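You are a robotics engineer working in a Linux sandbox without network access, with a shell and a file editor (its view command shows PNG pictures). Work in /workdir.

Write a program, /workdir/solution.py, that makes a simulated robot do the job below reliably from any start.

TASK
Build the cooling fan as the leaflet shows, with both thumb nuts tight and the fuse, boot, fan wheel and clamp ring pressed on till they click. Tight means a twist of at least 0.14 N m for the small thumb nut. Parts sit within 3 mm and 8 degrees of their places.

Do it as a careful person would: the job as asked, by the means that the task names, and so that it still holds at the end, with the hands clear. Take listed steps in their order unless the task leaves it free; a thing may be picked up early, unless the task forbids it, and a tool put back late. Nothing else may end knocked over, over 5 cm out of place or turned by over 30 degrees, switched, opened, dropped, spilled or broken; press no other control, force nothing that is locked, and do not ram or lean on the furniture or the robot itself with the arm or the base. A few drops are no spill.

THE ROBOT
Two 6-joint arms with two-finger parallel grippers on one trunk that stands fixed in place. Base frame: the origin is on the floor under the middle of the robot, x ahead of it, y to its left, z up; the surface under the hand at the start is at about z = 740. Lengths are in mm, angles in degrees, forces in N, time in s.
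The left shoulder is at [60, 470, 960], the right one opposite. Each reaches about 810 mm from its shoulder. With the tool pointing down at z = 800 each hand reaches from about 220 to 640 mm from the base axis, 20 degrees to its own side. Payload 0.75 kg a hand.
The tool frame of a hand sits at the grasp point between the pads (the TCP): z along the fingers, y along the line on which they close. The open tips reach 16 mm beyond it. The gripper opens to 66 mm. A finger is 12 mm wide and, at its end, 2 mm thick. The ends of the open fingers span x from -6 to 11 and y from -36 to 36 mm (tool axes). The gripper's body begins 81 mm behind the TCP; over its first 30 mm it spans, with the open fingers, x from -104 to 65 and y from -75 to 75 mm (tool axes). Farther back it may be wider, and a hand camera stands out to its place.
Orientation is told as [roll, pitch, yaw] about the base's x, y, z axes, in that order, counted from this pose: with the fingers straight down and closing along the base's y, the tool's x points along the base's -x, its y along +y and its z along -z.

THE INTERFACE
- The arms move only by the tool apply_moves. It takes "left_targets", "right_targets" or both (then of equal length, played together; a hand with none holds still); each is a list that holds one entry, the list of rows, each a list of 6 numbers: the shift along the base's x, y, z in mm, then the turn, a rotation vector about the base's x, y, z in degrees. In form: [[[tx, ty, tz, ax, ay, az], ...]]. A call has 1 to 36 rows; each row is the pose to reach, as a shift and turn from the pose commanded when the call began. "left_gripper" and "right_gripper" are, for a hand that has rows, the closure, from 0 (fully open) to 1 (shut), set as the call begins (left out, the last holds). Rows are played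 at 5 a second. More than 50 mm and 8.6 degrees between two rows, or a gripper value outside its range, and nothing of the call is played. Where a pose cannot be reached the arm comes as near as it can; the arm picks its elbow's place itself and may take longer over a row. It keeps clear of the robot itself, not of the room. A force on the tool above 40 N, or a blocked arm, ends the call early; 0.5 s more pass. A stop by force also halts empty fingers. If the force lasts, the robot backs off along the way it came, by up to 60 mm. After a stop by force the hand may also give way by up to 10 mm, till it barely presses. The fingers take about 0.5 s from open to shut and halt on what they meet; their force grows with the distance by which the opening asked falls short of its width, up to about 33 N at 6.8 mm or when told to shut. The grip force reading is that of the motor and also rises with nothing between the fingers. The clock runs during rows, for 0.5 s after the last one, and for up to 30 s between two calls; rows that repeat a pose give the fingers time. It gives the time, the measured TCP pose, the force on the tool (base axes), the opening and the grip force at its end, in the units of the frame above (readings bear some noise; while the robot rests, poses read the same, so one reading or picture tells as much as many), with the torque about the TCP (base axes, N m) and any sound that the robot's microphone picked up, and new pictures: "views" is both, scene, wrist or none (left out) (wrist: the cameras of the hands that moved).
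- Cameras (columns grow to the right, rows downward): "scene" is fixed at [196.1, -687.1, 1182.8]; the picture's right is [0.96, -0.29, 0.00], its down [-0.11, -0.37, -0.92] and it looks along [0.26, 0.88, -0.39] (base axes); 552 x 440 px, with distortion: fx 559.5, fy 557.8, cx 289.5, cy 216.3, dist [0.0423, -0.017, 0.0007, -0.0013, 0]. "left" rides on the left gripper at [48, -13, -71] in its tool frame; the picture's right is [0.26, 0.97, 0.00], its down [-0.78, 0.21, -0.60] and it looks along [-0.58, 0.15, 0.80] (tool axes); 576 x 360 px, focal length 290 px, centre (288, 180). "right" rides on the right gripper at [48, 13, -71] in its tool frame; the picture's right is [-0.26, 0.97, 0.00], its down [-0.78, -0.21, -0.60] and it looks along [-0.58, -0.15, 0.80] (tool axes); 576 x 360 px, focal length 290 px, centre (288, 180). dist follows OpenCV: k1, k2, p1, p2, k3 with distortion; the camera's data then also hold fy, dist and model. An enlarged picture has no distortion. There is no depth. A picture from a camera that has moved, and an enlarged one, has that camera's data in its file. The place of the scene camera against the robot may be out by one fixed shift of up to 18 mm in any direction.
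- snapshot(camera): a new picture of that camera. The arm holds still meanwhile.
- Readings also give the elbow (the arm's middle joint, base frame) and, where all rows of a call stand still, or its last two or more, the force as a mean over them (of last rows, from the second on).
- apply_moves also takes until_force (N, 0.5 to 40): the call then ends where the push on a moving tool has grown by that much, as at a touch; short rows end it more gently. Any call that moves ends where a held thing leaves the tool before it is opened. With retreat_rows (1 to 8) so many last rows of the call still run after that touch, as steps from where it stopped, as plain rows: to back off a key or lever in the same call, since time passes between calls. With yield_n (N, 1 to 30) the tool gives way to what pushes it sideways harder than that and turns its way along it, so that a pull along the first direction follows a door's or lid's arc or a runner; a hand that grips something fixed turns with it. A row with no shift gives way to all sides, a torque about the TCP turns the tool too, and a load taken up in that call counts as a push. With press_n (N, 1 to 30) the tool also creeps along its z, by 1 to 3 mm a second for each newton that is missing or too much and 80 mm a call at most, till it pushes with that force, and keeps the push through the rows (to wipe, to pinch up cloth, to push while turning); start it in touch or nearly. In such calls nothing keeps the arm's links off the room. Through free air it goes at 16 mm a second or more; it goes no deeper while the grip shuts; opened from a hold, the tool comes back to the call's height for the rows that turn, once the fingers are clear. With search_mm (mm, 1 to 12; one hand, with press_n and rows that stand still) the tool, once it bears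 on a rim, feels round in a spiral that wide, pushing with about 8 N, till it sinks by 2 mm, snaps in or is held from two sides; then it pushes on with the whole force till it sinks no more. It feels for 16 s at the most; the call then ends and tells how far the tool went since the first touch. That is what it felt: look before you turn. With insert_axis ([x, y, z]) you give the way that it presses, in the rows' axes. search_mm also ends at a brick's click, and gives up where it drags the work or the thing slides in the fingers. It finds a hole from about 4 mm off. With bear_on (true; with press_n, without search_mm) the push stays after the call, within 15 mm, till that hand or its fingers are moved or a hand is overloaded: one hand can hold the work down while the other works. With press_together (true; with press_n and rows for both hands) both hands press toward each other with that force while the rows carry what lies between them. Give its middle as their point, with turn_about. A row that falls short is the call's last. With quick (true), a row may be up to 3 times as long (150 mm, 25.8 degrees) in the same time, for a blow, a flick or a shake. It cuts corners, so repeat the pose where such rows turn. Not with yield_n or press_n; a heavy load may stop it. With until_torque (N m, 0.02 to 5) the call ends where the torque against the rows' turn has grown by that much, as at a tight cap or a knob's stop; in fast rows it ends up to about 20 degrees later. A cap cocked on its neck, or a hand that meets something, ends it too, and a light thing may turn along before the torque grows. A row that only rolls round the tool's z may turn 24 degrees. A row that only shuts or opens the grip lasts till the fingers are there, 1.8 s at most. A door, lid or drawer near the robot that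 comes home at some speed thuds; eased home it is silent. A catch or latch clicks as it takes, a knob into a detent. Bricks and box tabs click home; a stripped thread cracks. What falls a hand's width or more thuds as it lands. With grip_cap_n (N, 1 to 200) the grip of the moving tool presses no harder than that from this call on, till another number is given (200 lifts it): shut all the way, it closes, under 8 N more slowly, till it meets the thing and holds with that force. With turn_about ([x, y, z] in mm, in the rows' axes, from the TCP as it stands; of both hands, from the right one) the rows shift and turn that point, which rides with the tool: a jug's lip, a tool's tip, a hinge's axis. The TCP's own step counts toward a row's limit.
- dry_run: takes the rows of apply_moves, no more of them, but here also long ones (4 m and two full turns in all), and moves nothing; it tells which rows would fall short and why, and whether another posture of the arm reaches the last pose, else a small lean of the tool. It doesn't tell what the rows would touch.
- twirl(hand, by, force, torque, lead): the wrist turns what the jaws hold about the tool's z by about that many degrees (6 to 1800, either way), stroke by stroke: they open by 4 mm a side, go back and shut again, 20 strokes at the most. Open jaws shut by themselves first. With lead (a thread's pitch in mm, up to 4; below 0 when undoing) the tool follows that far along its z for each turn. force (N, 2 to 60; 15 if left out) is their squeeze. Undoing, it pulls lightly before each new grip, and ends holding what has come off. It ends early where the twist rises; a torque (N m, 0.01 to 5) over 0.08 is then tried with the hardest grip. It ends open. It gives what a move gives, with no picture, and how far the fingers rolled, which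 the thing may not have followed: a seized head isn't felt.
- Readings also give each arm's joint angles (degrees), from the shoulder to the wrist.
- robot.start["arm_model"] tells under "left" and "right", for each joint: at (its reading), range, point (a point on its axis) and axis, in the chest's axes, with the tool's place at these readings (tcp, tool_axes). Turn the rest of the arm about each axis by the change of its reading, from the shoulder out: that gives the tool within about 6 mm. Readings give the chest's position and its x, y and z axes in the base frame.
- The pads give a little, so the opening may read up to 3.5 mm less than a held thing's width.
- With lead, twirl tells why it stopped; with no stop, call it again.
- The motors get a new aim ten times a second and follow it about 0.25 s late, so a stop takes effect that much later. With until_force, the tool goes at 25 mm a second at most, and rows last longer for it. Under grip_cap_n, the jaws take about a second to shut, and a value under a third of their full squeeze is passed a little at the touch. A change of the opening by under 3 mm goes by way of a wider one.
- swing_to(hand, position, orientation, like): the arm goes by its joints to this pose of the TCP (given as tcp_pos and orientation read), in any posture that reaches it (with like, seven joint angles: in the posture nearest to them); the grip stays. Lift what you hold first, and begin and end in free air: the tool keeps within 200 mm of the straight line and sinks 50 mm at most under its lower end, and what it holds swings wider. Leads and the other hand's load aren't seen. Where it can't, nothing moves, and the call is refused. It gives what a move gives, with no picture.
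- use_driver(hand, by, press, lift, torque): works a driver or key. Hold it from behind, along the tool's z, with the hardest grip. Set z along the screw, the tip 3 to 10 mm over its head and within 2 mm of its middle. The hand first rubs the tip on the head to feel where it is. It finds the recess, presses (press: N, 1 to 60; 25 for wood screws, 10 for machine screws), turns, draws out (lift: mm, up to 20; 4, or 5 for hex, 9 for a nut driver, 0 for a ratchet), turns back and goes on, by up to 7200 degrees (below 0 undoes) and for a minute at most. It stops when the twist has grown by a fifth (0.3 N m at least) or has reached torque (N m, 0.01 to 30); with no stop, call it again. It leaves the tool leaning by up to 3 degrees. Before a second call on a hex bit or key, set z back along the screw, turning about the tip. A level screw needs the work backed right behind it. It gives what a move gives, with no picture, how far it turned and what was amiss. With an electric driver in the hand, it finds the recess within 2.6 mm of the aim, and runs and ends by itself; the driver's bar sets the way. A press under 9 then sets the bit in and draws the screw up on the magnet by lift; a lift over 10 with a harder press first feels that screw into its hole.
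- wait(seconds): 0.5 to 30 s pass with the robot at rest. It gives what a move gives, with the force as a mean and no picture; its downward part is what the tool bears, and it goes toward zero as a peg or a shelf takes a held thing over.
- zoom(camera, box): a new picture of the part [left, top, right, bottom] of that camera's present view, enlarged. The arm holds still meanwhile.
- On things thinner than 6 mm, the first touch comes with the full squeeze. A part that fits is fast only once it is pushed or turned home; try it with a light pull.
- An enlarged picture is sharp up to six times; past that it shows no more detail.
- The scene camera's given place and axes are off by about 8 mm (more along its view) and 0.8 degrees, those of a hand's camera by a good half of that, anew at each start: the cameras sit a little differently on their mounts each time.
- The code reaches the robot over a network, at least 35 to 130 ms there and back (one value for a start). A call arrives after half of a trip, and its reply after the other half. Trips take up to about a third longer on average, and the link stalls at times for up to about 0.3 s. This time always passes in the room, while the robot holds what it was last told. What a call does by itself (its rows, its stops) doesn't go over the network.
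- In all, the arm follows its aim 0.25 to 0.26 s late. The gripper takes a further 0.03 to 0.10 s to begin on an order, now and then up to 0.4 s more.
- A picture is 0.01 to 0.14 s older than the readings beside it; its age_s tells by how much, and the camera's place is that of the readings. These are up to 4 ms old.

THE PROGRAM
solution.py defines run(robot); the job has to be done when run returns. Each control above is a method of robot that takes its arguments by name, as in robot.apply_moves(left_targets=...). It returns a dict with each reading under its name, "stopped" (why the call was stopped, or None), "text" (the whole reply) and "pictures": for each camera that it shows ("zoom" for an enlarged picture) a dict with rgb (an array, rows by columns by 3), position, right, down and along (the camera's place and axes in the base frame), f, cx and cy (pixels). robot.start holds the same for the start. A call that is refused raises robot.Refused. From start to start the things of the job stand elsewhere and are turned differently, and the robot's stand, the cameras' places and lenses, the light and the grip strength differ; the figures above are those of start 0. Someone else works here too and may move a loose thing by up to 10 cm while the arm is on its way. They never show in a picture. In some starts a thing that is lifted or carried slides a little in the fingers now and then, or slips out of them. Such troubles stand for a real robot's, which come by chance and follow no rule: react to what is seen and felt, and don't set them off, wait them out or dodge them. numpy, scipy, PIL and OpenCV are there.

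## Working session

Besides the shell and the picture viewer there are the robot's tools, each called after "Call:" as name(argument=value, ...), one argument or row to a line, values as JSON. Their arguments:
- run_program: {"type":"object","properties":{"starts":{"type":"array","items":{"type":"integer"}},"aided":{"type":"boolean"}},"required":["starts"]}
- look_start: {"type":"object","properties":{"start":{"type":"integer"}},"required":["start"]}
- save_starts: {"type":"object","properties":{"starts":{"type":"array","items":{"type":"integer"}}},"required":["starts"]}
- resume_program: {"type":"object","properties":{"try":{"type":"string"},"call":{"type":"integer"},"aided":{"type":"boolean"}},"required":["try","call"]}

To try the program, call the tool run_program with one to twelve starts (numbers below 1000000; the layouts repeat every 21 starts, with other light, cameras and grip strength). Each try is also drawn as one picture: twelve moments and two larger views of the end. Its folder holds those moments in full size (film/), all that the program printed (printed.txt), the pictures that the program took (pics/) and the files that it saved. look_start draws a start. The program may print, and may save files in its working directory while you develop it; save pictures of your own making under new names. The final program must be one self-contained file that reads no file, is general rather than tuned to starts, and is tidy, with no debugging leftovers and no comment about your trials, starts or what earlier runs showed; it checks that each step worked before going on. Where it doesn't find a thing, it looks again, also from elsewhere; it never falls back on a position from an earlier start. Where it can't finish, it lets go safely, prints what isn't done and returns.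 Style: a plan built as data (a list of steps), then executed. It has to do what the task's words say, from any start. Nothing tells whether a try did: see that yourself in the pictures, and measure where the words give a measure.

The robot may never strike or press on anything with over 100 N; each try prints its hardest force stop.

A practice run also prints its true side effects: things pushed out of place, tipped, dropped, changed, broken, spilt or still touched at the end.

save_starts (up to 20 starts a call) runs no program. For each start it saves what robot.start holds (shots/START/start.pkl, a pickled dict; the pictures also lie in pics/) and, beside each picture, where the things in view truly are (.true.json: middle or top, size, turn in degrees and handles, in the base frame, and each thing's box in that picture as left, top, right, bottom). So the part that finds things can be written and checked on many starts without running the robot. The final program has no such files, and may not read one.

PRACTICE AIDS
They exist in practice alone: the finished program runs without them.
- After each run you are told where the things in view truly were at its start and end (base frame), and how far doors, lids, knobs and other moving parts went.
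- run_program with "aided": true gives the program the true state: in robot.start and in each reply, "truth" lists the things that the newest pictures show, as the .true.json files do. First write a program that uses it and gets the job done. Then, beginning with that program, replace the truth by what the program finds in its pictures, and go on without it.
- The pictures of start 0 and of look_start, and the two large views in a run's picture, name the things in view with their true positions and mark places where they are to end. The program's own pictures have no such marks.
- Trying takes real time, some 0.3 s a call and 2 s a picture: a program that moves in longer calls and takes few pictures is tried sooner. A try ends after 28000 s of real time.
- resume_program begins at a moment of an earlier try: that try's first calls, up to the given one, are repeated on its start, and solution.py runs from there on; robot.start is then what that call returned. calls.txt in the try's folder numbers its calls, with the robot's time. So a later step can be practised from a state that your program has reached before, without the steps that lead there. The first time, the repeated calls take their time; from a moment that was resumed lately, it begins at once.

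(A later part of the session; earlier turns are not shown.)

```bash
cd /workdir; cat src/50_arm.py src/60_world.py
```

```text
# ---------------------------------------------------------------------------
# An arm: its sag and friction, the error of its readings, its camera
# ---------------------------------------------------------------------------

JOINT_LOW = np.array([-110, -45, 27, -165, 8, -172])
JOINT_HIGH = np.array([110, 71.4, 160, 165, 120, 172])
ORDER_LIMITS = JOINT_LOW - 5, np.array([113, 69.8, 163, 168, 123, 174])
# By how many degrees the joints trail their orders. The sag and a part of the friction grow with the arm's outreach.
FRICTION = np.array([0.14, 0.1, 0.2, 0.2, 0.22, 0.18])
SAG = np.array([0, 1.3, 0.5, 0, 0, 0])
FRICTION_PER_SAG = np.array([0, 0.64, 0.42, 0, 0, 0])
MOST_SAG = 1.87
STIFFNESS = np.array([1.15, 3.1, 4.0, 1.2, 1.6, 0.13])
SIDEWAYS = np.array([1, 1, 0.3, 0.25, 0.25, 0.25])

# The error of the readings: joint offsets, shoulder shift, flex, tool offset, and a rest that holds only nearby.
OFFSETS, STAND, FLEX, TOOL, NEARBY = slice(0, 6), slice(6, 9), 9, slice(10, 16), slice(16, 22)
ERROR_SPREAD = np.r_[1.7, 0.8, 1.5, 2.8, 2.5, 2.5, 16, 16, 6, 0.8, [0.5] * 3, [0.3] * 3, [0.7] * 3, [0.2] * 3]


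class Trouble(Exception):
    """Something didn't go as planned; weight tells how much of the patience for a step that uses up."""

    def __init__(self, message, weight=1.0):
        super().__init__(message)
        self.weight = weight


class Stopped(Trouble):
    """The robot cut a move short."""


def joint_margin(joints):
    """How many degrees the joints are inside their working range."""
    return np.minimum(joints - JOINT_LOW, JOINT_HIGH - joints).min(-1)


def leaning(azimuth, lean):
    """The tool's axes with the fingers leaning from straight down toward an azimuth, closing across it."""
    return turn(0, 0, azimuth) @ turn(0, -lean, 0) @ TOOL_DOWN


def outreach(joints):
    """How far the wrist is out, as a share of the usual working distance."""
    upper, lower = np.radians(joints[..., 1] + ELBOW_OFFSET), np.radians(joints[..., 1] + joints[..., 2])
    return (UPPER_ARM * np.sin(upper) + FOREARM * np.sin(lower)) / 520


def carried(offset):
    """Turns the nudge of a pose into that of a pose which rides with it, so far off."""
    matrix = np.eye(6)
    matrix[:3, 3:] = np.radians(np.cross(np.eye(3), offset)).T
    return matrix


def line_to(start, goal, stride):
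    """Poses along the straight way, about stride mm apart and closer toward the end."""
    step = difference(goal, start)
    count = int(np.ceil(max(norm(step[:3]), 5 * norm(step[3:]), 0.1) / stride * 1.5))
    return [nudged(start, step * (1 - (1 - k / count) ** 1.5)) for k in range(1, count + 1)]


class Arm:
    def __init__(self, robot, name):
        side = 1 if name == "left" else -1
        self.robot, self.name, self.side = robot, name, side
        self.stand = shift(60, 470 * side, 960)
        self.shoulder = self.stand
        self.mount = placed(turn(0, 0, -90 - 14.8 * side) @ turn(36.63, 0, 0) @ turn(0, 0, 180), (48, -13 * side, -71))
        self.error, self.doubt = np.zeros(22), np.diag(ERROR_SPREAD ** 2.0)
        self.way, self.clicked = 0.0, False
        self.other = self.part = self.held = self.pinch = None
        self.lens = Picture(robot.start["pictures"][name], self.mount)
        self.read(robot.start)
        self.ordered = self.joints - SAG / 2
        self.order_is_known = False

    def read(self, reply):
        pose = shift(reply[f"{self.name}_tcp_pos"])
        pose[:3, :3] = Rotation.from_euler("xyz", reply[f"{self.name}_orientation"], degrees=True).as_matrix()
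        self.joints = inverse(inv(self.stand) @ pose @ TOOL_DOWN)
        self.width = float(reply[f"{self.name}_gripper_width"])
        self.squeeze = float(reply[f"{self.name}_grasp_force"])
        self.force = np.array(reply[f"{self.name}_wrist_force"], float)
        self.torque = np.array(reply[f"{self.name}_torque"], float)
        self.reply = reply

    def call(self, control, **arguments):
        try:
            reply = getattr(self.robot, control)(**arguments)
        except self.robot.Refused as refusal:
            raise Trouble(f"the robot refused a move: {refusal}") from refusal
        for sound in re.findall(r"\b(snap|click|pop)\b", reply["text"]):
            self.clicked = self.other.clicked = sound != "pop"
        self.read(reply)
        self.other.read(reply)

    # Where the hand truly is

    def pose_at(self, joints, error=None):
        error = self.error if error is None else error
        true = joints + error[OFFSETS] + np.eye(6)[1] * error[FLEX] * outreach(joints)
        return nudged(shift(error[STAND]) @ self.shoulder @ forward(true) @ nudged(np.eye(4), error[TOOL]), error[NEARBY])

    def joints_for(self, poses):
        poses, nearby = np.array(poses), self.error[NEARBY]
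        poses[..., :3, 3] -= nearby[:3]
        poses[..., :3, :3] = turn(-nearby[3:])[:3, :3] @ poses[..., :3, :3]
        true = inverse(inv(shift(self.error[STAND]) @ self.shoulder) @ poses @ inv(nudged(np.eye(4), self.error[TOOL])))
        joints = true - self.error[OFFSETS]
        joints[..., 1] -= self.error[FLEX] * outreach(joints)
        return joints

    @property
    def pose(self):
        return self.pose_at(self.joints)

    def shape(self, width=None):
        return hand_shape(round(self.width if width is None else width, 1), self.side)

    def balls(self, joints=None):
        """Balls (x, y, z, radius) that enclose the hand, the forearm and the load."""
        joints = self.joints if joints is None else joints
        pose = self.pose_at(joints)
        upper = self.shoulder @ turn(0, 0, joints[0]) @ turn(0, joints[1] + ELBOW_OFFSET, 0)
        forearm = np.linspace(apply(pose, -HAND_LENGTH * UP), apply(upper, UPPER_ARM * UP), 6)[1:]
        balls = [np.c_[apply(pose, HAND_BALLS[:, :3]), HAND_BALLS[:, 3]], np.c_[forearm, [52] * 5]]
        if self.part:
            balls.append([*apply(pose @ self.held, self.part.shape.middle), self.part.shape.radius])
        return np.vstack(balls)

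    def error_rates(self):
        here = self.pose
        return np.array([difference(self.pose_at(self.joints, self.error + step), here)
                         for step in 0.01 * np.eye(len(self.error))]).T / 0.01

    def scene_doubt(self):
        """The covariance of the kit's pose as the hand's camera sees it."""
        rates, to_kit = self.error_rates(), carried(-self.pose[:3, 3])
        return to_kit @ (rates @ self.doubt @ rates.T + np.linalg.inv(sureness(0.2, 0.05))) @ to_kit.T

    def learn(self, seen, noise):
        """Take in that the hand was seen at a pose, with that covariance."""
        before = self.error
        for _ in range(2):
            rates = self.error_rates()
            gain = self.doubt @ rates.T @ np.linalg.inv(rates @ self.doubt @ rates.T + noise)
            self.error = before + gain @ (difference(seen, self.pose) + rates @ (self.error - before))
        self.doubt = self.doubt - gain @ rates @ self.doubt
        self.doubt = (self.doubt + self.doubt.T) / 2

    def forget(self, travel):
        self.way += travel
        keep = np.ones(len(self.error))
        keep[NEARBY] = np.exp(-travel / 150)
        self.error = self.error * keep
        self.doubt = self.doubt * np.outer(keep, keep) + np.diag((1 - keep ** 2 + 3e-7 * travel) * ERROR_SPREAD ** 2)

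    # Seeing

    def screens(self, camera):
        return [(fingers(round(self.width, 1)), camera @ inv(self.mount)), (self.other.shape(), self.other.pose)]

    def picture(self, raw):
        return Picture(raw, self.pose @ self.mount, self.screens(self.pose @ self.mount))

    def snapshot(self):
        self.way = 0.0
        return self.picture(self.robot.snapshot(camera=self.name)["pictures"][self.name])

    def view_from(self, pose, width):
        """What the camera would take in from a pose of the hand."""
        view = copy.copy(self.lens)
        view.camera, view.screens = pose @ self.mount, [(fingers(round(width, 1)), pose)]
        return view

    def zoom(self, points, margin):
        """An enlarged picture of some points, with a margin in mm."""
        view = self.view_from(self.pose, self.width)
        pixels = np.clip(view.project(points), 0, view.size)
        wanted = np.ptp(pixels, axis=0) + 2 * margin * view.scale(np.mean(points, 0))
        size = view.size * np.clip(np.ceil(72 * max(wanted / view.size)), 12, 60) / 72
        corner = np.clip((pixels.min(0) + pixels.max(0) - size) / 2, 0, view.size - size).round()
        box = np.r_[corner, corner + size].round().astype(int).tolist()
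        return self.picture(self.robot.zoom(camera=self.name, box=box)["pictures"]["zoom"])

    def mosaic(self, wide):
        """A wide picture in three times the detail, put together from enlarged ones that are brought to its exposure."""
        step, tiles = wide.size // 3, []
        for top, left in itertools.product(range(0, wide.size[1], step[1]), range(0, wide.size[0], step[0])):
            right, bottom = (step + (left, top)).tolist()
            tile = self.robot.zoom(camera=self.name, box=[left, top, right, bottom])["pictures"]["zoom"]["rgb"]
            small, coarse = cv2.resize(tile, step, interpolation=cv2.INTER_AREA), wide.rgb[top:bottom, left:right]
            unclipped = small.max(2) < 245
            gain = (coarse[unclipped].sum(0) + 1.0) / (small[unclipped].sum(0) + 1.0)
            tiles.append(np.where(tile < 245, np.minimum(tile * gain, 255), cv2.resize(coarse, wide.size)))
        cx, cy = 3 * (wide.centre + 0.5)
        rgb = np.vstack([np.hstack(tiles[first:first + 3]) for first in (0, 3, 6)])
        return Picture({"rgb": rgb, "f": 3 * wide.focal, "cx": cx, "cy": cy}, wide.camera, wide.screens)

    def find_mount(self, raws):
        """See from the open fingers in some pictures how the camera sits on the hand."""
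        shape, steps = fingers(round(self.width, 1)), []
        for picture in (Picture(raw, self.mount) for raw in raws):
            starts = slide(shape, [shift(self.mount[:3, 2] * depth) for depth in range(-18, 19, 3)], picture, 10, 0.8)
            fit = best_fit(refine(shape, pose, [picture], sureness(4, 0.3), 1.5, anchor=np.eye(4)) for _, pose in starts[:2])
            steps.append((*difference(fit.pose, np.eye(4)), fit.score ** 12))
        steps = np.array(steps)
        self.mount = inv(nudged(np.eye(4), np.average(steps[:, :6], 0, steps[:, 6] + 1e-30))) @ self.mount

    # Moving

    def send(self, orders, width=None, **options):
        """Order a row of joint angles, and an opening."""
        if width is not None:
            options[f"{self.name}_gripper"] = float(np.clip(1 - width / FULL_WIDTH, 0, 1))
        rows, last = [], self.ordered
        for order in np.clip(orders, *ORDER_LIMITS):
            step = difference(forward(order), forward(last))
            count = int(max(norm(step[:3]) / 46, norm(step[3:]) / 8.2) / (3 if options.get("quick") else 1)) + 1
            rows += list(np.linspace(last, order, count + 1)[1:])
            last = order
        for first in range(0, len(rows), 36):
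            origin, before, batch = forward(self.ordered), forward(self.joints), rows[first:first + 36]
            options[f"{self.name}_targets"] = [[difference(forward(row), origin).tolist() for row in batch]]
            self.call("apply_moves", **options)
            self.ordered = batch[-1]
            self.forget(norm(difference(forward(self.joints), before) * (1, 1, 1, 3, 3, 3)) + 1)
            if self.reply["stopped"] or "out of reach" in self.reply["text"]:
                self.ordered, self.order_is_known = self.joints - SAG / 4, False
                raise Stopped(f"the {self.name} arm was stopped: {self.reply['stopped'] or 'out of reach'}")

    def strain(self, point, force, joints=None):
        """By how much the orders must lead for a frame on the tool to push with a force."""
        rates = joint_rates(self.joints if joints is None else joints, point)[:3]
        return np.degrees(force) / 1000 @ self.shoulder[:3, :3] @ rates / STIFFNESS

    def drag(self, joints):
        """How far the joints sag in a posture, and how much farther friction lets them trail either way."""
        sag = SAG * outreach(joints)
        if self.part and self.part.kind.weight:
            sag = sag + self.strain(self.held, -self.part.kind.weight * UP, joints)
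        return sag, FRICTION + FRICTION_PER_SAG * abs(sag)

    @property
    def is_overloaded(self):
        return self.drag(self.joints)[0][1] > MOST_SAG

    def follow(self, path, width=None, touching=False, strain=0.0, **options):
        """Lead the joints along a path, with each order ahead of its joint by the friction.

        Orders count from the ones before, so a miss in free air is taken as a sign of where they have got to.
        """
        last, orders = self.joints, []
        slack = self.ordered + self.drag(last)[0] - last
        for joints in np.array(path) + strain:
            sag, friction = self.drag(joints)
            slack, way = np.clip(slack, -1.3 * friction, 1.3 * friction), np.sign(joints - last)
            slack += way * np.maximum(friction - way * slack, 0) * np.clip(abs(joints - last) / 0.08, 0, 0.95)
            orders.append(joints - sag + slack)
            last = joints
        self.send(orders, width, **options)
        if not touching:
            self.ordered = self.ordered + 0.35 * np.clip(self.joints - last - slack + np.clip(slack, -friction, friction), -0.8, 0.8)

    def sparing(self, path):
        """A short path, changed so that the elbow and the wrist do the lifting if the load is too much for the shoulder."""
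        if not self.is_overloaded:
            return path
        rates = joint_rates(self.joints, self.held)
        instead = np.insert(np.linalg.pinv(np.delete(rates, 1, 1)) @ rates[:, 1], 1, -1)
        return path + np.outer(np.minimum(np.array(path)[:, 1] - self.joints[1] + 0.1, 0), instead)

    def glide(self, goal, stride=12.0, width=None, touching=False):
        self.follow(self.sparing(self.joints_for(line_to(self.pose, goal, stride))), width, touching)

    def edge_toward(self, goal, point, weights, touching=False, push=0.0):
        """One fine step of a frame that rides with the tool. Joints move only where that is worth their friction."""
        miss = difference(goal, self.pose @ point) * weights
        rates = np.kron(np.eye(2), self.shoulder[:3, :3]) @ joint_rates(self.joints, point) * np.c_[weights]
        sag, friction = self.drag(self.joints)
        slack, steps = np.clip(self.ordered + sag - self.joints, -friction, friction), []
        for moving in itertools.product((0, 1), repeat=6):
            used = rates * moving
            step = np.linalg.solve(used.T @ used + 0.02 * np.eye(6), used.T @ miss)
            scatter = (0.02 + 0.1 * abs(np.sign(step) * friction - slack)) * np.linalg.norm(used, axis=0)
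            steps.append((norm(miss - used @ step) ** 2 + norm(scatter) ** 2, step))
        path = self.sparing([self.joints + min(steps[1:], key=lambda entry: entry[0])[1]])
< truncated lines 289-326 >
...ies: int = 0
    tamps: int = 0
    skew_allowed: float = 6.0
    turned: float = 0.0

    @property
    def shape(self):
        return self.kind.shape

    @property
    def is_landmark(self):
        return self.fitted and self.kind is not NUT

    @property
    def middle(self):
        return apply(self.pose, self.shape.middle)

    @property
    def cloud(self):
        return apply(self.pose, self.shape.cloud)


def ball_gap(first, second):
    apart = np.linalg.norm(first[:, None, :3] - second[None, :, :3], axis=2)
    return (apart - first[:, None, 3] - second[None, :, 3]).min()


class World:
    def __init__(self, robot):
        self.robot = robot
        self.arms = left, right = Arm(robot, "left"), Arm(robot, "right")
        left.other, right.other = right, left
        self.parts, self.elusive, self.last_seen = [], [], {}
        self.base, self.assembly = np.eye(4), list(BASE.pieces)
        self.place_kit(shift(550, 0, 752))
        self.place_base(self.base)

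    def place_kit(self, pose):
        """Take the kit's frame to be at this pose of the robot's base frame."""
        self.robot_base = inv(pose)
        for arm in self.arms:
            arm.shoulder = self.robot_base @ arm.stand

    def place_base(self, pose):
        """Note where the fan's base, which is loose, stands on the board."""
        for part in self.parts:
            if part.fitted:
                part.pose = pose @ inv(self.base) @ part.pose
        self.base, self.bench = pose, Shape(*BOARD.pieces, *[piece.slid(pose) for piece in BASE.pieces])
        self.fan = Shape(*[piece.slid(pose) for piece in self.assembly])
        self.landmarks = Shape(*BOARD.pieces, *self.fan.pieces)

    def build_in(self, part, seat):
        """Note that a part is on its seat. Unless it is still to be turned, it serves as a landmark from now on."""
        part.fitted, part.pose = True, self.base @ seat
        if part.is_landmark:
            solid = [piece for piece in part.shape.pieces if piece.tube or piece.planes is not None]
            self.assembly += [replace(piece, skin=piece.skin[:0]).slid(seat) for piece in solid]
            self.place_base(self.base)

    def pause(self, seconds=0.5):
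        self.arms[0].call("wait", seconds=seconds)
        for arm in self.arms:
            if arm.part:
                arm.part.pose = arm.pose @ arm.held

    def resting(self, but=None):
        return [part for part in self.parts if part is not but and all(part is not arm.part for arm in self.arms)]

    def obstacles(self, but=None):
        return np.vstack([self.bench.cloud[self.bench.cloud[:, 2] > -1], *[part.cloud for part in self.resting(but)]])

    def solids(self, but=None):
        return [(part.shape, part.pose) for part in self.parts if part is not but]

    def screens(self, but=None):
        return [(self.bench, np.eye(4)), *self.solids(but)]

    def holder(self, part):
        return next((arm for arm in self.arms if arm.part is part), None)

    def lose(self, part):
        self.parts.remove(part)
        self.last_seen[part.kind] = part.middle

    def mistrust(self, part):
        """Drop a part that may be something else, so that the whole bench is searched for it."""
        self.parts.remove(part)
        self.elusive.append(part)
        self.last_seen.pop(part.kind, None)

    def floor(self, points):
        """The height of what is under some points: the table, the board, the base or what is built on it."""
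        built = [part.shape.summit(apply(inv(part.pose), points)) + part.pose[2, 3] for part in self.parts if part.fitted]
        return np.max([ground(points), self.bench.summit(points), *built], 0)

    def grounded(self, part):
        """What the bench tells of a loose part's pose: as it would be propped up, and as it would lie flat if it can."""
        cloud, floor = part.cloud, self.floor(part.cloud)
        height = min(cloud[:, 2].min() - TABLE, self.bench.distance(cloud).min())
        fits = [Fit(shift(0, 0, -height) @ part.pose, information=sureness((99, 99, 1.5 if height < 7 else 99), 99))]
        if np.ptp(floor) < 1 and abs(cloud[:, 2].min() - floor[0]) < 7:
            fits.append(Fit(part.kind.laid_flat(part.pose, floor[0]), information=sureness((99, 99, 0.8), (0.1, 0.1, 99))))
        return fits

    def look(self, *requests):
        """Take pictures, each asked for as (arm, points, margin), and see from the kit in them where the hands are.

        Without points the picture is a wide one. An arm that has come some way takes a wide one in any case.
        """
        self.pause()
        taken = []
        for arm, points, margin in requests:
            wide = [arm.snapshot()] if points is None or arm.way > 40 else []
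            taken.append((arm, wide + ([] if points is None else [arm.zoom(points, margin)])))
        at_base = points is not None and norm(np.mean(points, 0)[:2] - self.base[:2, 3]) < 60
        for arm, pictures in taken[::-1]:
            if at_base and len(pictures) > 1:
                self.track_base(arm, pictures[0])
        for arm, pictures in taken:
            is_sure = self.take_bearings(arm, pictures, at_base)
            if at_base and not is_sure and len(pictures) > 1:
                self.take_bearings(arm, pictures)
            if len(taken) > 1:
                pictures[-1].slack = 0.2 if is_sure else 1.0
        for arm, pictures in taken:
            pictures[-1].screens = arm.screens(pictures[-1].camera)
            if arm.part:
                arm.part.pose = arm.pose @ arm.held
        return [pictures[-1] for _, pictures in taken]

    def sight(self, shape, pictures, expected, doubt, screens=()):
        """Fit the board, the fan or both to some pictures, of which the first is searched if it is a wide one."""
        screens, pose = [*screens, *[(part.shape, part.pose) for part in self.parts if not part.is_landmark]], expected
        if trace(shape, pose, pictures[0], screens).spans.sum() < 350:
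            return None

        def roughly(starts):
            return best_fit(refine(shape, start, pictures[:1], np.linalg.inv(4 * doubt), slop, screens, expected)
                            for start, slop in starts)

        if pictures[0].focal < 1.1 * self.arms[0].lens.focal:
            fit, spread = roughly([(pose, 1.5), (pose, 5)]), np.sqrt(np.trace(doubt[:3, :3]))
            if spread > 4 or fit.score < CLEARLY_SEEN:
                count = int(2.4 * np.sqrt(doubt[5, 5]))
                guesses = [turn(2 * side * step * axis) @ pose for step in range(1, count + 1) for side in SIDES
                           for axis in (UP, pictures[0].camera[:3, 2])]
                slid = slide(shape, [pose, *guesses], pictures[0], 2 * spread + 5, 2.5, screens)[:2 + count]
                fit = best_fit([fit, roughly([(start, 4) for _, start in slid])])
            pose = fit.pose
        fit = refine(shape, pose, pictures, np.linalg.inv(doubt), 1.0, screens, expected)
        return fit if fit.score > 0.35 else None

    def take_bearings(self, arm, pictures, at_base=False):
        """See where a hand is from the board and the fan, or from the fan alone for work on it."""
        before = arm.pose
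        for picture in pictures:
            picture.camera, picture.screens = before @ arm.mount, arm.screens(before @ arm.mount)
        fit = self.sight(self.fan if at_base else self.landmarks, pictures, np.eye(4), arm.scene_doubt())
        if fit:
            to_hand = carried(before[:3, 3])
            arm.learn(inv(fit.pose) @ before, to_hand @ np.linalg.inv(fit.information) @ to_hand.T + np.linalg.inv(sureness(0.1, 0.06)))
            for picture in pictures:
                picture.camera = inv(fit.pose) @ picture.camera
                picture.screens = arm.screens(picture.camera)
        return fit

    def track_base(self, arm, picture):
        """See in a wide picture whether the base has slid on the board. A small change is taken in only by a share."""
        known = Fit(np.eye(4), information=np.linalg.inv(arm.scene_doubt()))
        board = self.sight(BOARD, [picture], known.pose, arm.scene_doubt(), [(self.fan, known.pose)])
        if board:
            known = fused(known, replace(board, information=(board.information - known.information) / 10))
        for mm, degrees, least in ((8, 2.9, 0.42), (40, 8, 0.55)):
            sliding = np.diag([mm, mm, 0, 0, 0, degrees]) ** 2
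            doubt = np.linalg.inv(known.information) + sliding
            fan = self.sight(self.fan, [picture], known.pose, doubt)
            if fan and fan.score > least:
                step = sliding @ np.linalg.solve(doubt, difference(fan.pose, known.pose))
                has_slid = norm(step) > 4
                self.place_base(nudged(np.eye(4), step * (1 if has_slid else 0.25)) @ self.base)
                arm.other.forget(100 * has_slid)
                break


def gap(shape, pose, cloud):
    """How far a solid is from the ground and from some points."""
    own = apply(pose, shape.cloud)
    local = apply(inv(pose), cloud)
    near = local[np.linalg.norm(local - shape.middle, axis=1) < shape.radius + 20]
    return (own[:, 2] - ground(own, 1.0)).min(), min(shape.distance(near).min(initial=20.0), LEAFLET.distance(own).min() + 8)


# ---------------------------------------------------------------------------
# Going through free air
# ---------------------------------------------------------------------------

PLATFORM_EDGE = np.array([180.0, 0.0, 820.0])


def home(arm):
    return np.array([-8 * arm.side, -25, 118, 0, 70, 0], float)


def joint_path(corners, stride):
    """Joint angles along the way through some corners, starting and ending slowly."""
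    corners = np.array(corners)
    marks = np.r_[0, np.cumsum(np.linalg.norm(np.diff(corners, axis=0) * (9, 7, 6, 3.5, 5, 3.5), axis=1) + 1e-6)]
    share = np.linspace(0, 1, int(1.4 * marks[-1] / stride) + 4)[1:]
    eased = share - 0.7 * np.sin(2 * np.pi * share) / (2 * np.pi)
    return np.array([np.interp(eased * marks[-1], marks, angles) for angles in corners.T]).T


def raised(arm, joints, height):
    pose = arm.pose_at(joints)
    return np.clip(arm.joints_for(shift(0, 0, max(height - pose[2, 3], 0)) @ pose), JOINT_LOW, JOINT_HIGH)


def trunk_gap(arm, joints):
    """How far the hand is from the robot's own platform."""
    beyond = np.maximum(apply(arm.stand @ forward(joints), HAND_BALLS[:, :3]) - PLATFORM_EDGE, 0)
    return (np.hypot(beyond[:, 0], beyond[:, 2]) - HAND_BALLS[:, 3]).min()


def room_at(arm, joints, width, cloud):
    pose = arm.pose_at(joints)
    load = gap(arm.part.shape, pose @ arm.held, cloud) if arm.part else ()
    return min(*gap(arm.shape(width), pose, cloud), *load, trunk_gap(arm, joints) + 12)


def clashes(arm, path):
    others = arm.other.balls()
    least = min(25, ball_gap(arm.balls(), others) - 2)
    return any(ball_gap(arm.balls(joints), others) < least for joints in path)


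def route(world, arm, goal, width):
    """The corners of a way to some joint angles that is clear of the bench, and whether the other arm is in it."""
    cloud, start, ways = world.obstacles()[::3], arm.joints, []
    ends = [(arm.pose_at(joints)[:3, 3], room_at(arm, joints, width, cloud)) for joints in (start, goal)]
    for height, back in ((-99, 0), (90, 0), (135, 0), (175, 0), (135, 0.4), (220, 0), (200, 0.6), (260, 1.0)):
        up, down = raised(arm, start, height), raised(arm, goal, height)
        between = [joints + back * (home(arm) - joints) * (0, 1, 1, 0, 0.5, 0) for joints in np.linspace(up, down, 6)[[1, 4]]]
        corners, short = [start, up, *between, down, goal], 0
        path = joint_path(corners, 26)
        for joints in path:
            wanted = min(18, *[room - 2 + 0.3 * norm(arm.pose_at(joints)[:2, 3] - end[:2]) for end, room in ends])
            short = max(short, wanted - room_at(arm, joints, width, cloud))
            if short > 10:
                break
        else:
            clash = clashes(arm, path)
            ways.append((short + 0.5 * clash, corners, clash))
            if ways[-1][0] == 0:
                break
    if not ways:
        raise Trouble(f"the {arm.name} arm has no free way")
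    return min(ways, key=lambda way: way[0])[1:]


def way_out(world, arm, plight):
    """Joint angles that lead, clear of the bench, as far out of a plight as can be. That is a function of the joint angles."""
    cloud, path = world.obstacles()[::3], [arm.joints]
    room, margin = min(room_at(arm, arm.joints, arm.width, cloud) - 1, 14), min(joint_margin(arm.joints), 0)
    steps = np.array(list(itertools.product((0, -2, 2), (0,) if arm.is_overloaded else (0, -2, 2), (0, -3, 3), [0], (0, -4, 4), [0])))
    while (left := plight(path[-1])) > 0 and len(path) < 40:
        for joints in sorted(path[-1] + steps, key=plight):
            if (plight(joints) < left and joint_margin(joints) >= margin and room_at(arm, joints, arm.width, cloud) > room
                    and not clashes(arm, [joints])):
                path.append(joints)
                break
        else:
            break
    return path


def make_way(world, arm):
    """Send an arm home. If the arms are too close for that, they first edge apart."""
    for mover in (arm, arm.other, arm):
        if travel(world, arm, home(arm), insist=False):
            return
        path = way_out(world, mover, lambda joints: 120 - ball_gap(mover.balls(joints), mover.other.balls()))
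        mover.follow(joint_path([mover.joints, *path], 30))
    raise Trouble("the arms are in each other's way", 2)


def take_in(world, arm):
    """Bring a load that is too far out for the shoulder nearer, by the elbow and the wrist at first."""
    path = way_out(world, arm, lambda joints: arm.drag(joints)[0][1] - MOST_SAG)
    arm.follow(joint_path([*path, path[-1] + 0.2 * (home(arm) - path[-1]) * (0, 1, 1, 0, 0, 0)], 25))


def travel(world, arm, goal, width=None, insist=True):
    """Go to some joint angles. If the other arm is in the way it is sent home, or else nothing moves."""
    if joint_margin(goal) < -3:
        raise Trouble(f"the {arm.name} arm can't reach that far")
    if arm.drag(arm.joints)[0][1] > MOST_SAG + 0.05 and norm(difference(arm.pose_at(goal), arm.pose)) > 50:
        take_in(world, arm)
    corners, clash = route(world, arm, goal, max(arm.width, width or 0))
    if clash:
        if not insist:
            return False
        make_way(world, arm.other)
        corners, _ = route(world, arm, goal, max(arm.width, width or 0))
    arm.follow(joint_path(corners, 45 if arm.part else 105), width, quick=not arm.part)
    return True


def approach(world, arm, tools, width=None):
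    """Go to the first of the tool poses of some work, with the other arm clear of all of them."""
    joints = arm.joints_for(tools)
    if min(ball_gap(arm.balls(each), arm.other.balls()) for each in joints) < 38:
        make_way(world, arm.other)
    travel(world, arm, joints[0], width)
```

```bash
cd /workdir; cat src/75_take.py src/78_bench.py
```

```text
# ---------------------------------------------------------------------------
# Taking a part and putting it down
# ---------------------------------------------------------------------------

MOST_VAIN_TRIES = 5


def read_slot(part, pose, picture, screens):
    """Look for the slot on the ends of a fuse or boot. Gives how the part's frame has to be turned to suit what is seen."""
    x, y = (grid.ravel() for grid in np.meshgrid(*[np.linspace(-3.8, 3.8, 31)] * 2))
    other_end, correction = shift(2 * part.shape.middle[2] * UP) @ turn(0, 180, 0), np.eye(4)
    for end in (np.eye(4), other_end):
        points = apply(pose @ end, np.c_[x, y, x * 0 - 0.2])
        if part.slot_seen or angle_between((pose @ end)[:3, 2], points[0] - picture.eye) > 62 or not picture.shows(points, screens).all():
            continue
        light = picture.colours(points).max(1) + 4
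        dark = np.clip(0.85 - light / np.median(light), 0, 0.3)
        if dark[np.hypot(x, y) < 3].mean() > 0.03:
            part.slot_seen = True
            across, along = np.diag(np.cov([x, y], aweights=dark))
            return end @ turn(0, 0, 90 * (across > along))
        correction = end @ other_end
    return correction


def inspect(world, arm, part, reach):
    """Look closely at a loose part and note how it lies. Gives whether it is there."""
    pictures = world.look((arm, part.cloud, reach))

    def fitted(guess):
        known = Fit(guess.pose, information=loosened(guess.information, 1.5, 2))
        fits = [refit(world, part, pictures, reach, fused(known, rest)) for rest in world.grounded(guess)]
        return fits[-1] if fits[-1].score > fits[0].score - 0.07 else fits[0]

    fit = fitted(part)
    if is_doubtful(fit):
        fresh = fit_near(world, part.kind, spot_of(world, part), pictures, part)
        fresh = fitted(Part(part.kind, part.kind.twin(fresh.pose, part.pose))) if fresh.score else fresh
        if fresh.score > fit.score + 0.08:
            fit, part.slot_seen = fresh, False
    if fit.score > 0.36:
        part.pose, part.information = fit.pose, fit.information
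        if part.kind.slotted:
            part.pose = part.pose @ read_slot(part, part.pose, pictures[0], world.screens(part))
    return fit.score > 0.36


def keep_in_sight(world, arm, part, reach):
    if not inspect(world, arm, part, reach):
        world.lose(part)
        raise Trouble(f"the {part.kind.name} isn't where it was", 0.7)


def measure_load(world, arm, viewers):
    """See how the part sits in the hand, in which it may have slid or swung. Gives whether it was seen."""
    part, pads = arm.part, arm.pose @ PADS
    cloud = apply(arm.pose @ arm.held, part.shape.cloud)
    pictures = world.look(*[(viewer, np.vstack([cloud, cloud - 15 * UP]), 7) for viewer in viewers])
    information = sureness((1.2, 0.5 * len(viewers), 1), (1.5, 4, 1.5), arm.pose)
    fit = refit(world, part, pictures, 4, Fit(part.pose, information=information))
    if is_doubtful(fit):
        swung = [pads @ turn(0, angle, 0) @ inv(pads) @ part.pose for angle in range(-90, 91, 5)]
        turns = [pose for picture in pictures for _, pose in slide(part.shape, swung, picture, 10, 0.9, world.screens(part))[:3]]
        starts = [shift(pads[:3, 3] - (pose @ inv(part.pose) @ pads)[:3, 3]) @ pose for pose in turns]
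        moved = best_fit(refit(world, part, pictures, 10, Fit(start, information=information / 6)) for start in starts)
        fit = moved if moved.score > max(fit.score, SEEN) + 0.04 else fit
    if fit.score > 0.36:
        part.pose, arm.held = fit.pose, inv(arm.pose) @ fit.pose
    return fit.score > 0.36


def show_foot(world, arm):
    """Hold the foot of a fuse or boot up to the other hand's camera, to see how its slot runs."""
    viewer, part, options = arm.other, arm.part, []
    ways = np.array([turn(0, tilt, 0) @ turn(0, 0, spin) @ inv(arm.held) for tilt in (55, 70, 85) for spin in range(0, 360, 20)])
    for ahead, aside, azimuth in itertools.product((340, 420), (-90, 0, 90), range(10, 140, 20)):
        focus = apply(world.robot_base, (ahead, aside, 980))
        post, tools = aimed(viewer, focus, azimuth * arm.side, 0, 215), shift(focus) @ turn(0, 0, azimuth * arm.side) @ ways
        margins = np.minimum(joint_margin(arm.joints_for(tools)), min(joint_margin(viewer.joints_for(post)), 18))
        options += [(margin + tilt_of(tool @ arm.held) / 10 - norm(arm.joints_for(tool) - arm.joints) / 40, tool, post)
                    for margin, tool in zip(margins, tools) if margin > 2]
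    for _, tool, post in sorted(options, key=lambda option: -option[0]):
        foot = apply(tool @ arm.held, 7 * spokes(1, 1))
        if (viewer.view_from(post, FULL_WIDTH).shows(foot, [(arm.shape(), tool)]).all()
                and ball_gap(arm.balls(arm.joints_for(tool)), viewer.balls(viewer.joints_for(post))) > 35):
            travel(world, arm, arm.joints_for(tool))
            travel(world, viewer, viewer.joints_for(post), FULL_WIDTH, insist=False)
            world.pause()
            picture = viewer.zoom(part.cloud, 12)
            fit = refit(world, part, [picture], 12, Fit(part.pose, information=sureness(4, 3)))
            if fit.score > 0.3:
                arm.held = arm.held @ read_slot(part, fit.pose, picture, ())
            travel(world, viewer, home(viewer), insist=False)
            break
    part.needs_new_hold = not part.slot_seen


def reach_down(arm, tool):
    """Bring the open fingers around a part, ending early where they touch the bench."""
    arm.glide(backed(tool, 3.5), 5)
    free = arm.force[2]
    for _ in range(4):
        if arm.settle(tool @ PADS, PADS, 0.9, 1, np.array([1, 1, 0.8, 0.25, 0.25, 0.2])) < 0.9:
            break
        if arm.force[2] > min(free, 5) + 7:
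            tool = shift(0, 0, (arm.pose @ PADS - tool @ PADS)[2, 3] + 0.5) @ tool
            arm.edge_toward(tool @ PADS, PADS, np.array([1, 1, 1, 0.25, 0.25, 0.2]))
            break


def grasp(world, part, move):
    arm, pinch, planned = move.arm, move.hold.pinch, move.start @ move.hold.pose

    def start():
        return part.kind.twin(part.pose, move.start)

    def look(reach):
        keep_in_sight(world, arm, part, reach)
        change = norm(difference(start() @ move.hold.pose, planned) * (1, 1, 1, 0.7, 0.7, 0.7))
        if change > 14 or change > 2.5 and np.isinf(table_cost(arm, part.kind, move.hold, start(), world.obstacles(part))[0]):
            raise Trouble(f"the {part.kind.name} lies otherwise than it seemed", 0.4)

    part.vain_tries += 1
    if part.vain_tries > MOST_VAIN_TRIES:
        world.mistrust(part)
        raise Trouble(f"the {part.kind.name} can't be got hold of", 0)
    approach(world, arm, [backed(planned, HOVER), planned], FULL_WIDTH)
    for other in world.resting(part):
        if not other.fitted and arm.shape(move.opening).distance(apply(inv(planned), other.cloud)).min() < 9:
            inspect(world, arm, other, 8)
    look(14)
    arm.glide(backed(start() @ move.hold.pose, 18), width=move.opening)
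    look(5)
    part.failed_grips.append(planned)
    reach_down(arm, start() @ move.hold.pose)
    arm.grip(0, grip_cap_n=6)
    for _ in range(3):
        arm.grip(0, grip_cap_n=200)
        if arm.squeeze > 12:
            break
    if not -2.5 < arm.width - pinch.width < 0.4:
        arm.grip(move.opening)
        arm.glide(backed(arm.pose, HOVER))
        part.information = sureness(4, 6)
        keep_in_sight(world, arm, part, 20)
        raise Trouble(f"the fingers missed the {part.kind.name}")
    part.failed_grips.clear()
    held = inv(arm.pose) @ start()
    arm.part, arm.pinch, arm.held = part, pinch, shift(0, -apply(held, pinch.point)[1], 0) @ held
    part.needs_new_hold, part.vain_tries = False, 0


def draw_nearer(world, arm):
    """Slide a held part along the bench for as long as it is too far out to be lifted."""
    cloud, tool = world.obstacles(), arm.pose
    cloud, inward = cloud[cloud[:, 2] > arm.part.cloud[:, 2].min() + 4], heading(arm.shoulder[:3, 3] - tool[:3, 3])
    steps = [shift(apply(turn(0, 0, inward + swerve), (15, 0, 0.2))) for swerve in (0, -25, 25, -50, 50)]
    for _ in range(10):
        if arm.is_overloaded:
            tool = max(steps, key=lambda step: min(gap(arm.part.shape, step @ step @ tool @ arm.held, cloud)[1], 12)) @ tool
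            arm.follow(arm.joints_for(line_to(arm.pose, tool, 8)), touching=True)
    arm.part.pose = arm.pose @ arm.held


def pick(world, part, move):
    """Take a part and lift it, away from what stands beside it and pulling harder if it is stuck."""
    arm = move.arm
    grasp(world, part, move)
    draw_nearer(world, arm)
    others, start = world.obstacles(), arm.pose
    near = others[cKDTree(part.cloud[:, :2]).query(others[:, :2], distance_upper_bound=5)[0] < 5]
    beside = near[near[:, 2] > part.middle[2]]
    away = (part.middle - beside).sum(0) * (1, 1, 0) / max(len(beside), 1)
    arm.glide(shift(10 * UP + (4 * unit(away) if norm(away) > 5 and part.shape.radius < 20 else 0)) @ start, 6, touching=True)
    for pull in (8, 14, 20, 25, None):
        if arm.pose[2, 3] > start[2, 3] + 4.5:
            break
        if not pull:
            release(world, arm)
            raise Trouble(f"the {part.kind.name} is stuck", 2)
        arm.follow([arm.joints_for(shift(0, 0, 5) @ start)], touching=True, strain=arm.strain(arm.held, pull * UP))
    arm.glide(shift(0, 0, max(24, near[:, 2].max(initial=0) + 13 - part.cloud[:, 2].min())) @ arm.pose, 10)
    measure_load(world, arm, [arm])


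def wiggle(arm, push):
    """Shove the held part to and fro on its studs while bearing down on it."""
    forces = [(3 * x, 3 * y, -push) for x, y in ((1, 0), (-1, 0), (0, 1), (0, -1), (0, 0)) for _ in range(2)]
    arm.follow([arm.joints] * len(forces), touching=True, strain=np.array([arm.strain(arm.held, force) for force in forces]))


def lower(arm, goal, stride, force, threaded=False, astray=np.inf):
    """Lower the held part to a pose or till it clicks, in steps that keep it in line. Gives how far above the pose it ends."""
    push, width, had_clicked = 0.0, arm.width, arm.clicked
    while True:
        if arm.part and arm.width < width - 2:
            arm.part.needs_new_hold, arm.part.slot_seen = True, False
            raise Trouble(f"the {arm.part.kind.name} has turned in the fingers")
        miss = (goal - arm.pose @ arm.held)[:3, 3]
        is_astray = (threaded or push > 3) and norm(miss[:2]) > astray
        if -miss[2] < 0.5 or push > force or is_astray or (arm.clicked and not had_clicked):
            return -miss[2]
        step = min(2.5 if push else stride, -miss[2])
        if threaded and push > 3:
            wiggle(arm, push)
        else:
            aim = shift(*np.clip(miss[:2], -0.7, 0.7) * (push > 3), -miss[2] - step) @ goal
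            arm.edge_toward(aim, arm.held, np.array([1, 1, 0.6, 0.3, 0.3, 0.3]), threaded or push > 0, max(push - 1, 0))
        sunk = (goal - arm.pose @ arm.held)[2, 3] - miss[2]
        push = 1.3 * push + 1.5 if sunk < 0.3 * step else max(0.6 * push - 1.5, 0)


def release(world, arm):
    arm.part.pose, arm.part = arm.pose @ arm.held, None
    opening = arm.width + 7
    for _ in range(3):
        with contextlib.suppress(Stopped):
            arm.follow([arm.joints], touching=True)
            arm.grip(opening)
            break
    arm.glide(backed(arm.pose, HOVER), 12)


def put_down(world, arm, end):
    part, tool = arm.part, end @ inv(arm.held)
    approach(world, arm, [shift(0, 0, 28) @ tool, tool])
    measure_load(world, arm, [arm])
    if norm(rotvec(part.kind.twin(end, part.pose) @ inv(part.pose))) < 15:
        tool = part.kind.twin(end, part.pose) @ inv(arm.held)
    lowest = np.vstack([apply(tool @ arm.held, part.shape.cloud), apply(tool, arm.shape().cloud)])
    end = shift(0, 0, (ground(lowest) - lowest[:, 2]).max()) @ tool @ arm.held
    arm.glide(shift(0, 0, 3) @ end @ inv(arm.held), 6)
    lower(arm, shift(0, 0, -3) @ end, 2, 2)
    release(world, arm)
    part.pose, part.information = placed(end, np.r_[part.pose[:2, 3], end[2, 3]]), sureness(2, 3)
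    keep_in_sight(world, arm, part, 18)


def put_away(world, arm):
    """Put the held part down on a free spot, as nearly flat as it can be the way it sits in the hand."""
    part, middle = arm.part, apply(arm.held, arm.part.shape.middle)
    tools = np.array([shift(spot + UP * part.shape.radius) @ leaning(heading(spot - arm.shoulder[:3, 3]), lean) @ shift(-middle)
                      for spot in free_spots(world, part) for lean in range(-40, 51, 5)])
    topple = np.array([min(abs(tilt_of(tool @ arm.held) - abs(tilt)) for tilt in steady_tilts(part.kind)) for tool in tools])
    put_down(world, arm, tools[(posture_cost(arm, tools) + topple / 4).argmin()] @ arm.held)


def empty_hands(world, but=()):
    for arm in world.arms:
        if arm.part and arm.part not in but:
            put_away(world, arm)


def move_aside(world, part):
    """Bring a loose part to a free spot. Gives whether there was a way."""
    move = plan_move(world, part, None)
    if move:
        pick(world, part, move)
        put_down(world, move.arm, move.end)
    return bool(move)


def make_room(world, part):
    """Move a loose part that keeps the fingers from another one."""
    tree = cKDTree(part.cloud)
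    gaps = {other: tree.query(other.cloud)[0].min() for other in world.resting(part) if not other.fitted}
    if not any(move_aside(world, other) for other in sorted(gaps, key=gaps.get) if gaps[other] < 45):
        world.lose(part)
        raise Trouble(f"there is no way to take the {part.kind.name}", 3)


# ---------------------------------------------------------------------------
# Bringing the work within easy reach
# ---------------------------------------------------------------------------

MOST_DRAWN = 45.0
DRAG_FORCE = 11.0
# How far the two tabs and the coil may be from the left or else the right shoulder for the fingers to have room.
EASY_REACH = {(26, 11, 0): (695, 657), (26, -11, 0): (657, 695), (14, 0, 0): (668, 668)}


def overreach(world, base):
    return max(min(norm((apply(base, place) - arm.shoulder[:3, 3])[:2]) - reach for arm, reach in zip(world.arms, reaches))
               for place, reaches in EASY_REACH.items())


def is_under(part, base):
    return not part.fitted and (abs(apply(inv(base), part.cloud)[:, :2]) < (79, 89)).all(1).any()


def is_behind(part, base):
    x, y, _ = apply(inv(base), part.middle)
    return not part.fitted and not part.kind.weight and x > 65 and abs(y) < 110


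def plan_drag(world):
    """The arm that should draw the base nearer and the way to draw it, or no arm."""
    options = [(max(overreach(world, world.base), 0), None, np.zeros(3))]
    for arm, swerve, length in itertools.product(world.arms, (-30, -15, 0, 15, 30), np.arange(MOST_DRAWN, 15, -4)):
        way = apply(turn(0, 0, heading(arm.shoulder[:3, 3]) + swerve), (length, 0, 0))
        base = shift(way) @ world.base
        if norm(base[:2, 3]) < MOST_DRAWN + 1:
            clearing = sum(6 + 14 * part.kind.weight for part in world.parts if is_under(part, base))
            options.append((max(overreach(world, base), 0) + 5 + clearing + (length + abs(swerve)) / 20, arm, way))
    return min(options, key=lambda option: option[0])[1:]


def drag_base(world, arm, way):
    """Take a stud between the fingers and slide the base along the board."""
    stud, cloud = apply(world.base, (AXIS_X, arm.side * STUD_Y, 60)), world.obstacles()
    tools = [shift(stud) @ leaning(heading(stud - arm.shoulder[:3, 3]) + swerve, lean) @ shift(0, 0, 4) @ inv(PADS)
             for swerve in (-15, 0, 15) for lean in range(25, 56, 5)]
    costs = [posture_cost(arm, tool) + posture_cost(arm, backed(tool, HOVER))
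             + crowding(min(hand_gaps(arm, 22, [backed(tool, HOVER), tool, shift(way) @ tool], cloud))) for tool in tools]
    if np.isinf(min(costs)):
        raise Trouble("the fingers don't reach the stud", np.inf)
    tool = tools[np.argmin(costs)]
    approach(world, arm, [backed(tool, HOVER), shift(way) @ tool], FULL_WIDTH)
    world.look((arm, [stud], 60))
    arm.glide(tool, 8, 22)
    arm.settle(tool @ PADS, PADS, 1.5)
    arm.grip(0)
    start = arm.pose
    if arm.width > SHUT:
        path = arm.joints_for(line_to(start, shift(way) @ start, 5))
        arm.follow(path, touching=True, strain=arm.strain(PADS, DRAG_FORCE * unit(way)))
        arm.follow([arm.joints], touching=True)
        moved = (arm.pose @ PADS - start @ PADS)[:3, 3] * (1, 1, 0)
        trailing = turn(0, 0, np.cross(moved, world.base[:3, 3] - stud)[2] / 130)
        world.place_base(shift(stud + moved) @ trailing @ shift(-stud) @ world.base)
    arm.grip(22)
    arm.glide(backed(arm.pose, HOVER + 20), 12, FULL_WIDTH)
    world.look((arm, world.fan.cloud, 0))
    if norm(apply(world.base, (AXIS_X, arm.side * STUD_Y, 60)) - stud) < 5:
        raise Trouble("the base doesn't slide", 4)


def arrange_bench(world, _):
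    """Fetch the parts that the motor is going to hide, and draw the base nearer if it stands far."""
    empty_hands(world)
    arm, way = plan_drag(world)
    for part in world.resting():
        if (is_behind(part, world.base) or arm and is_under(part, shift(way) @ world.base)) and move_aside(world, part):
            return False
    if arm:
        drag_base(world, arm, way)
    return not arm
```

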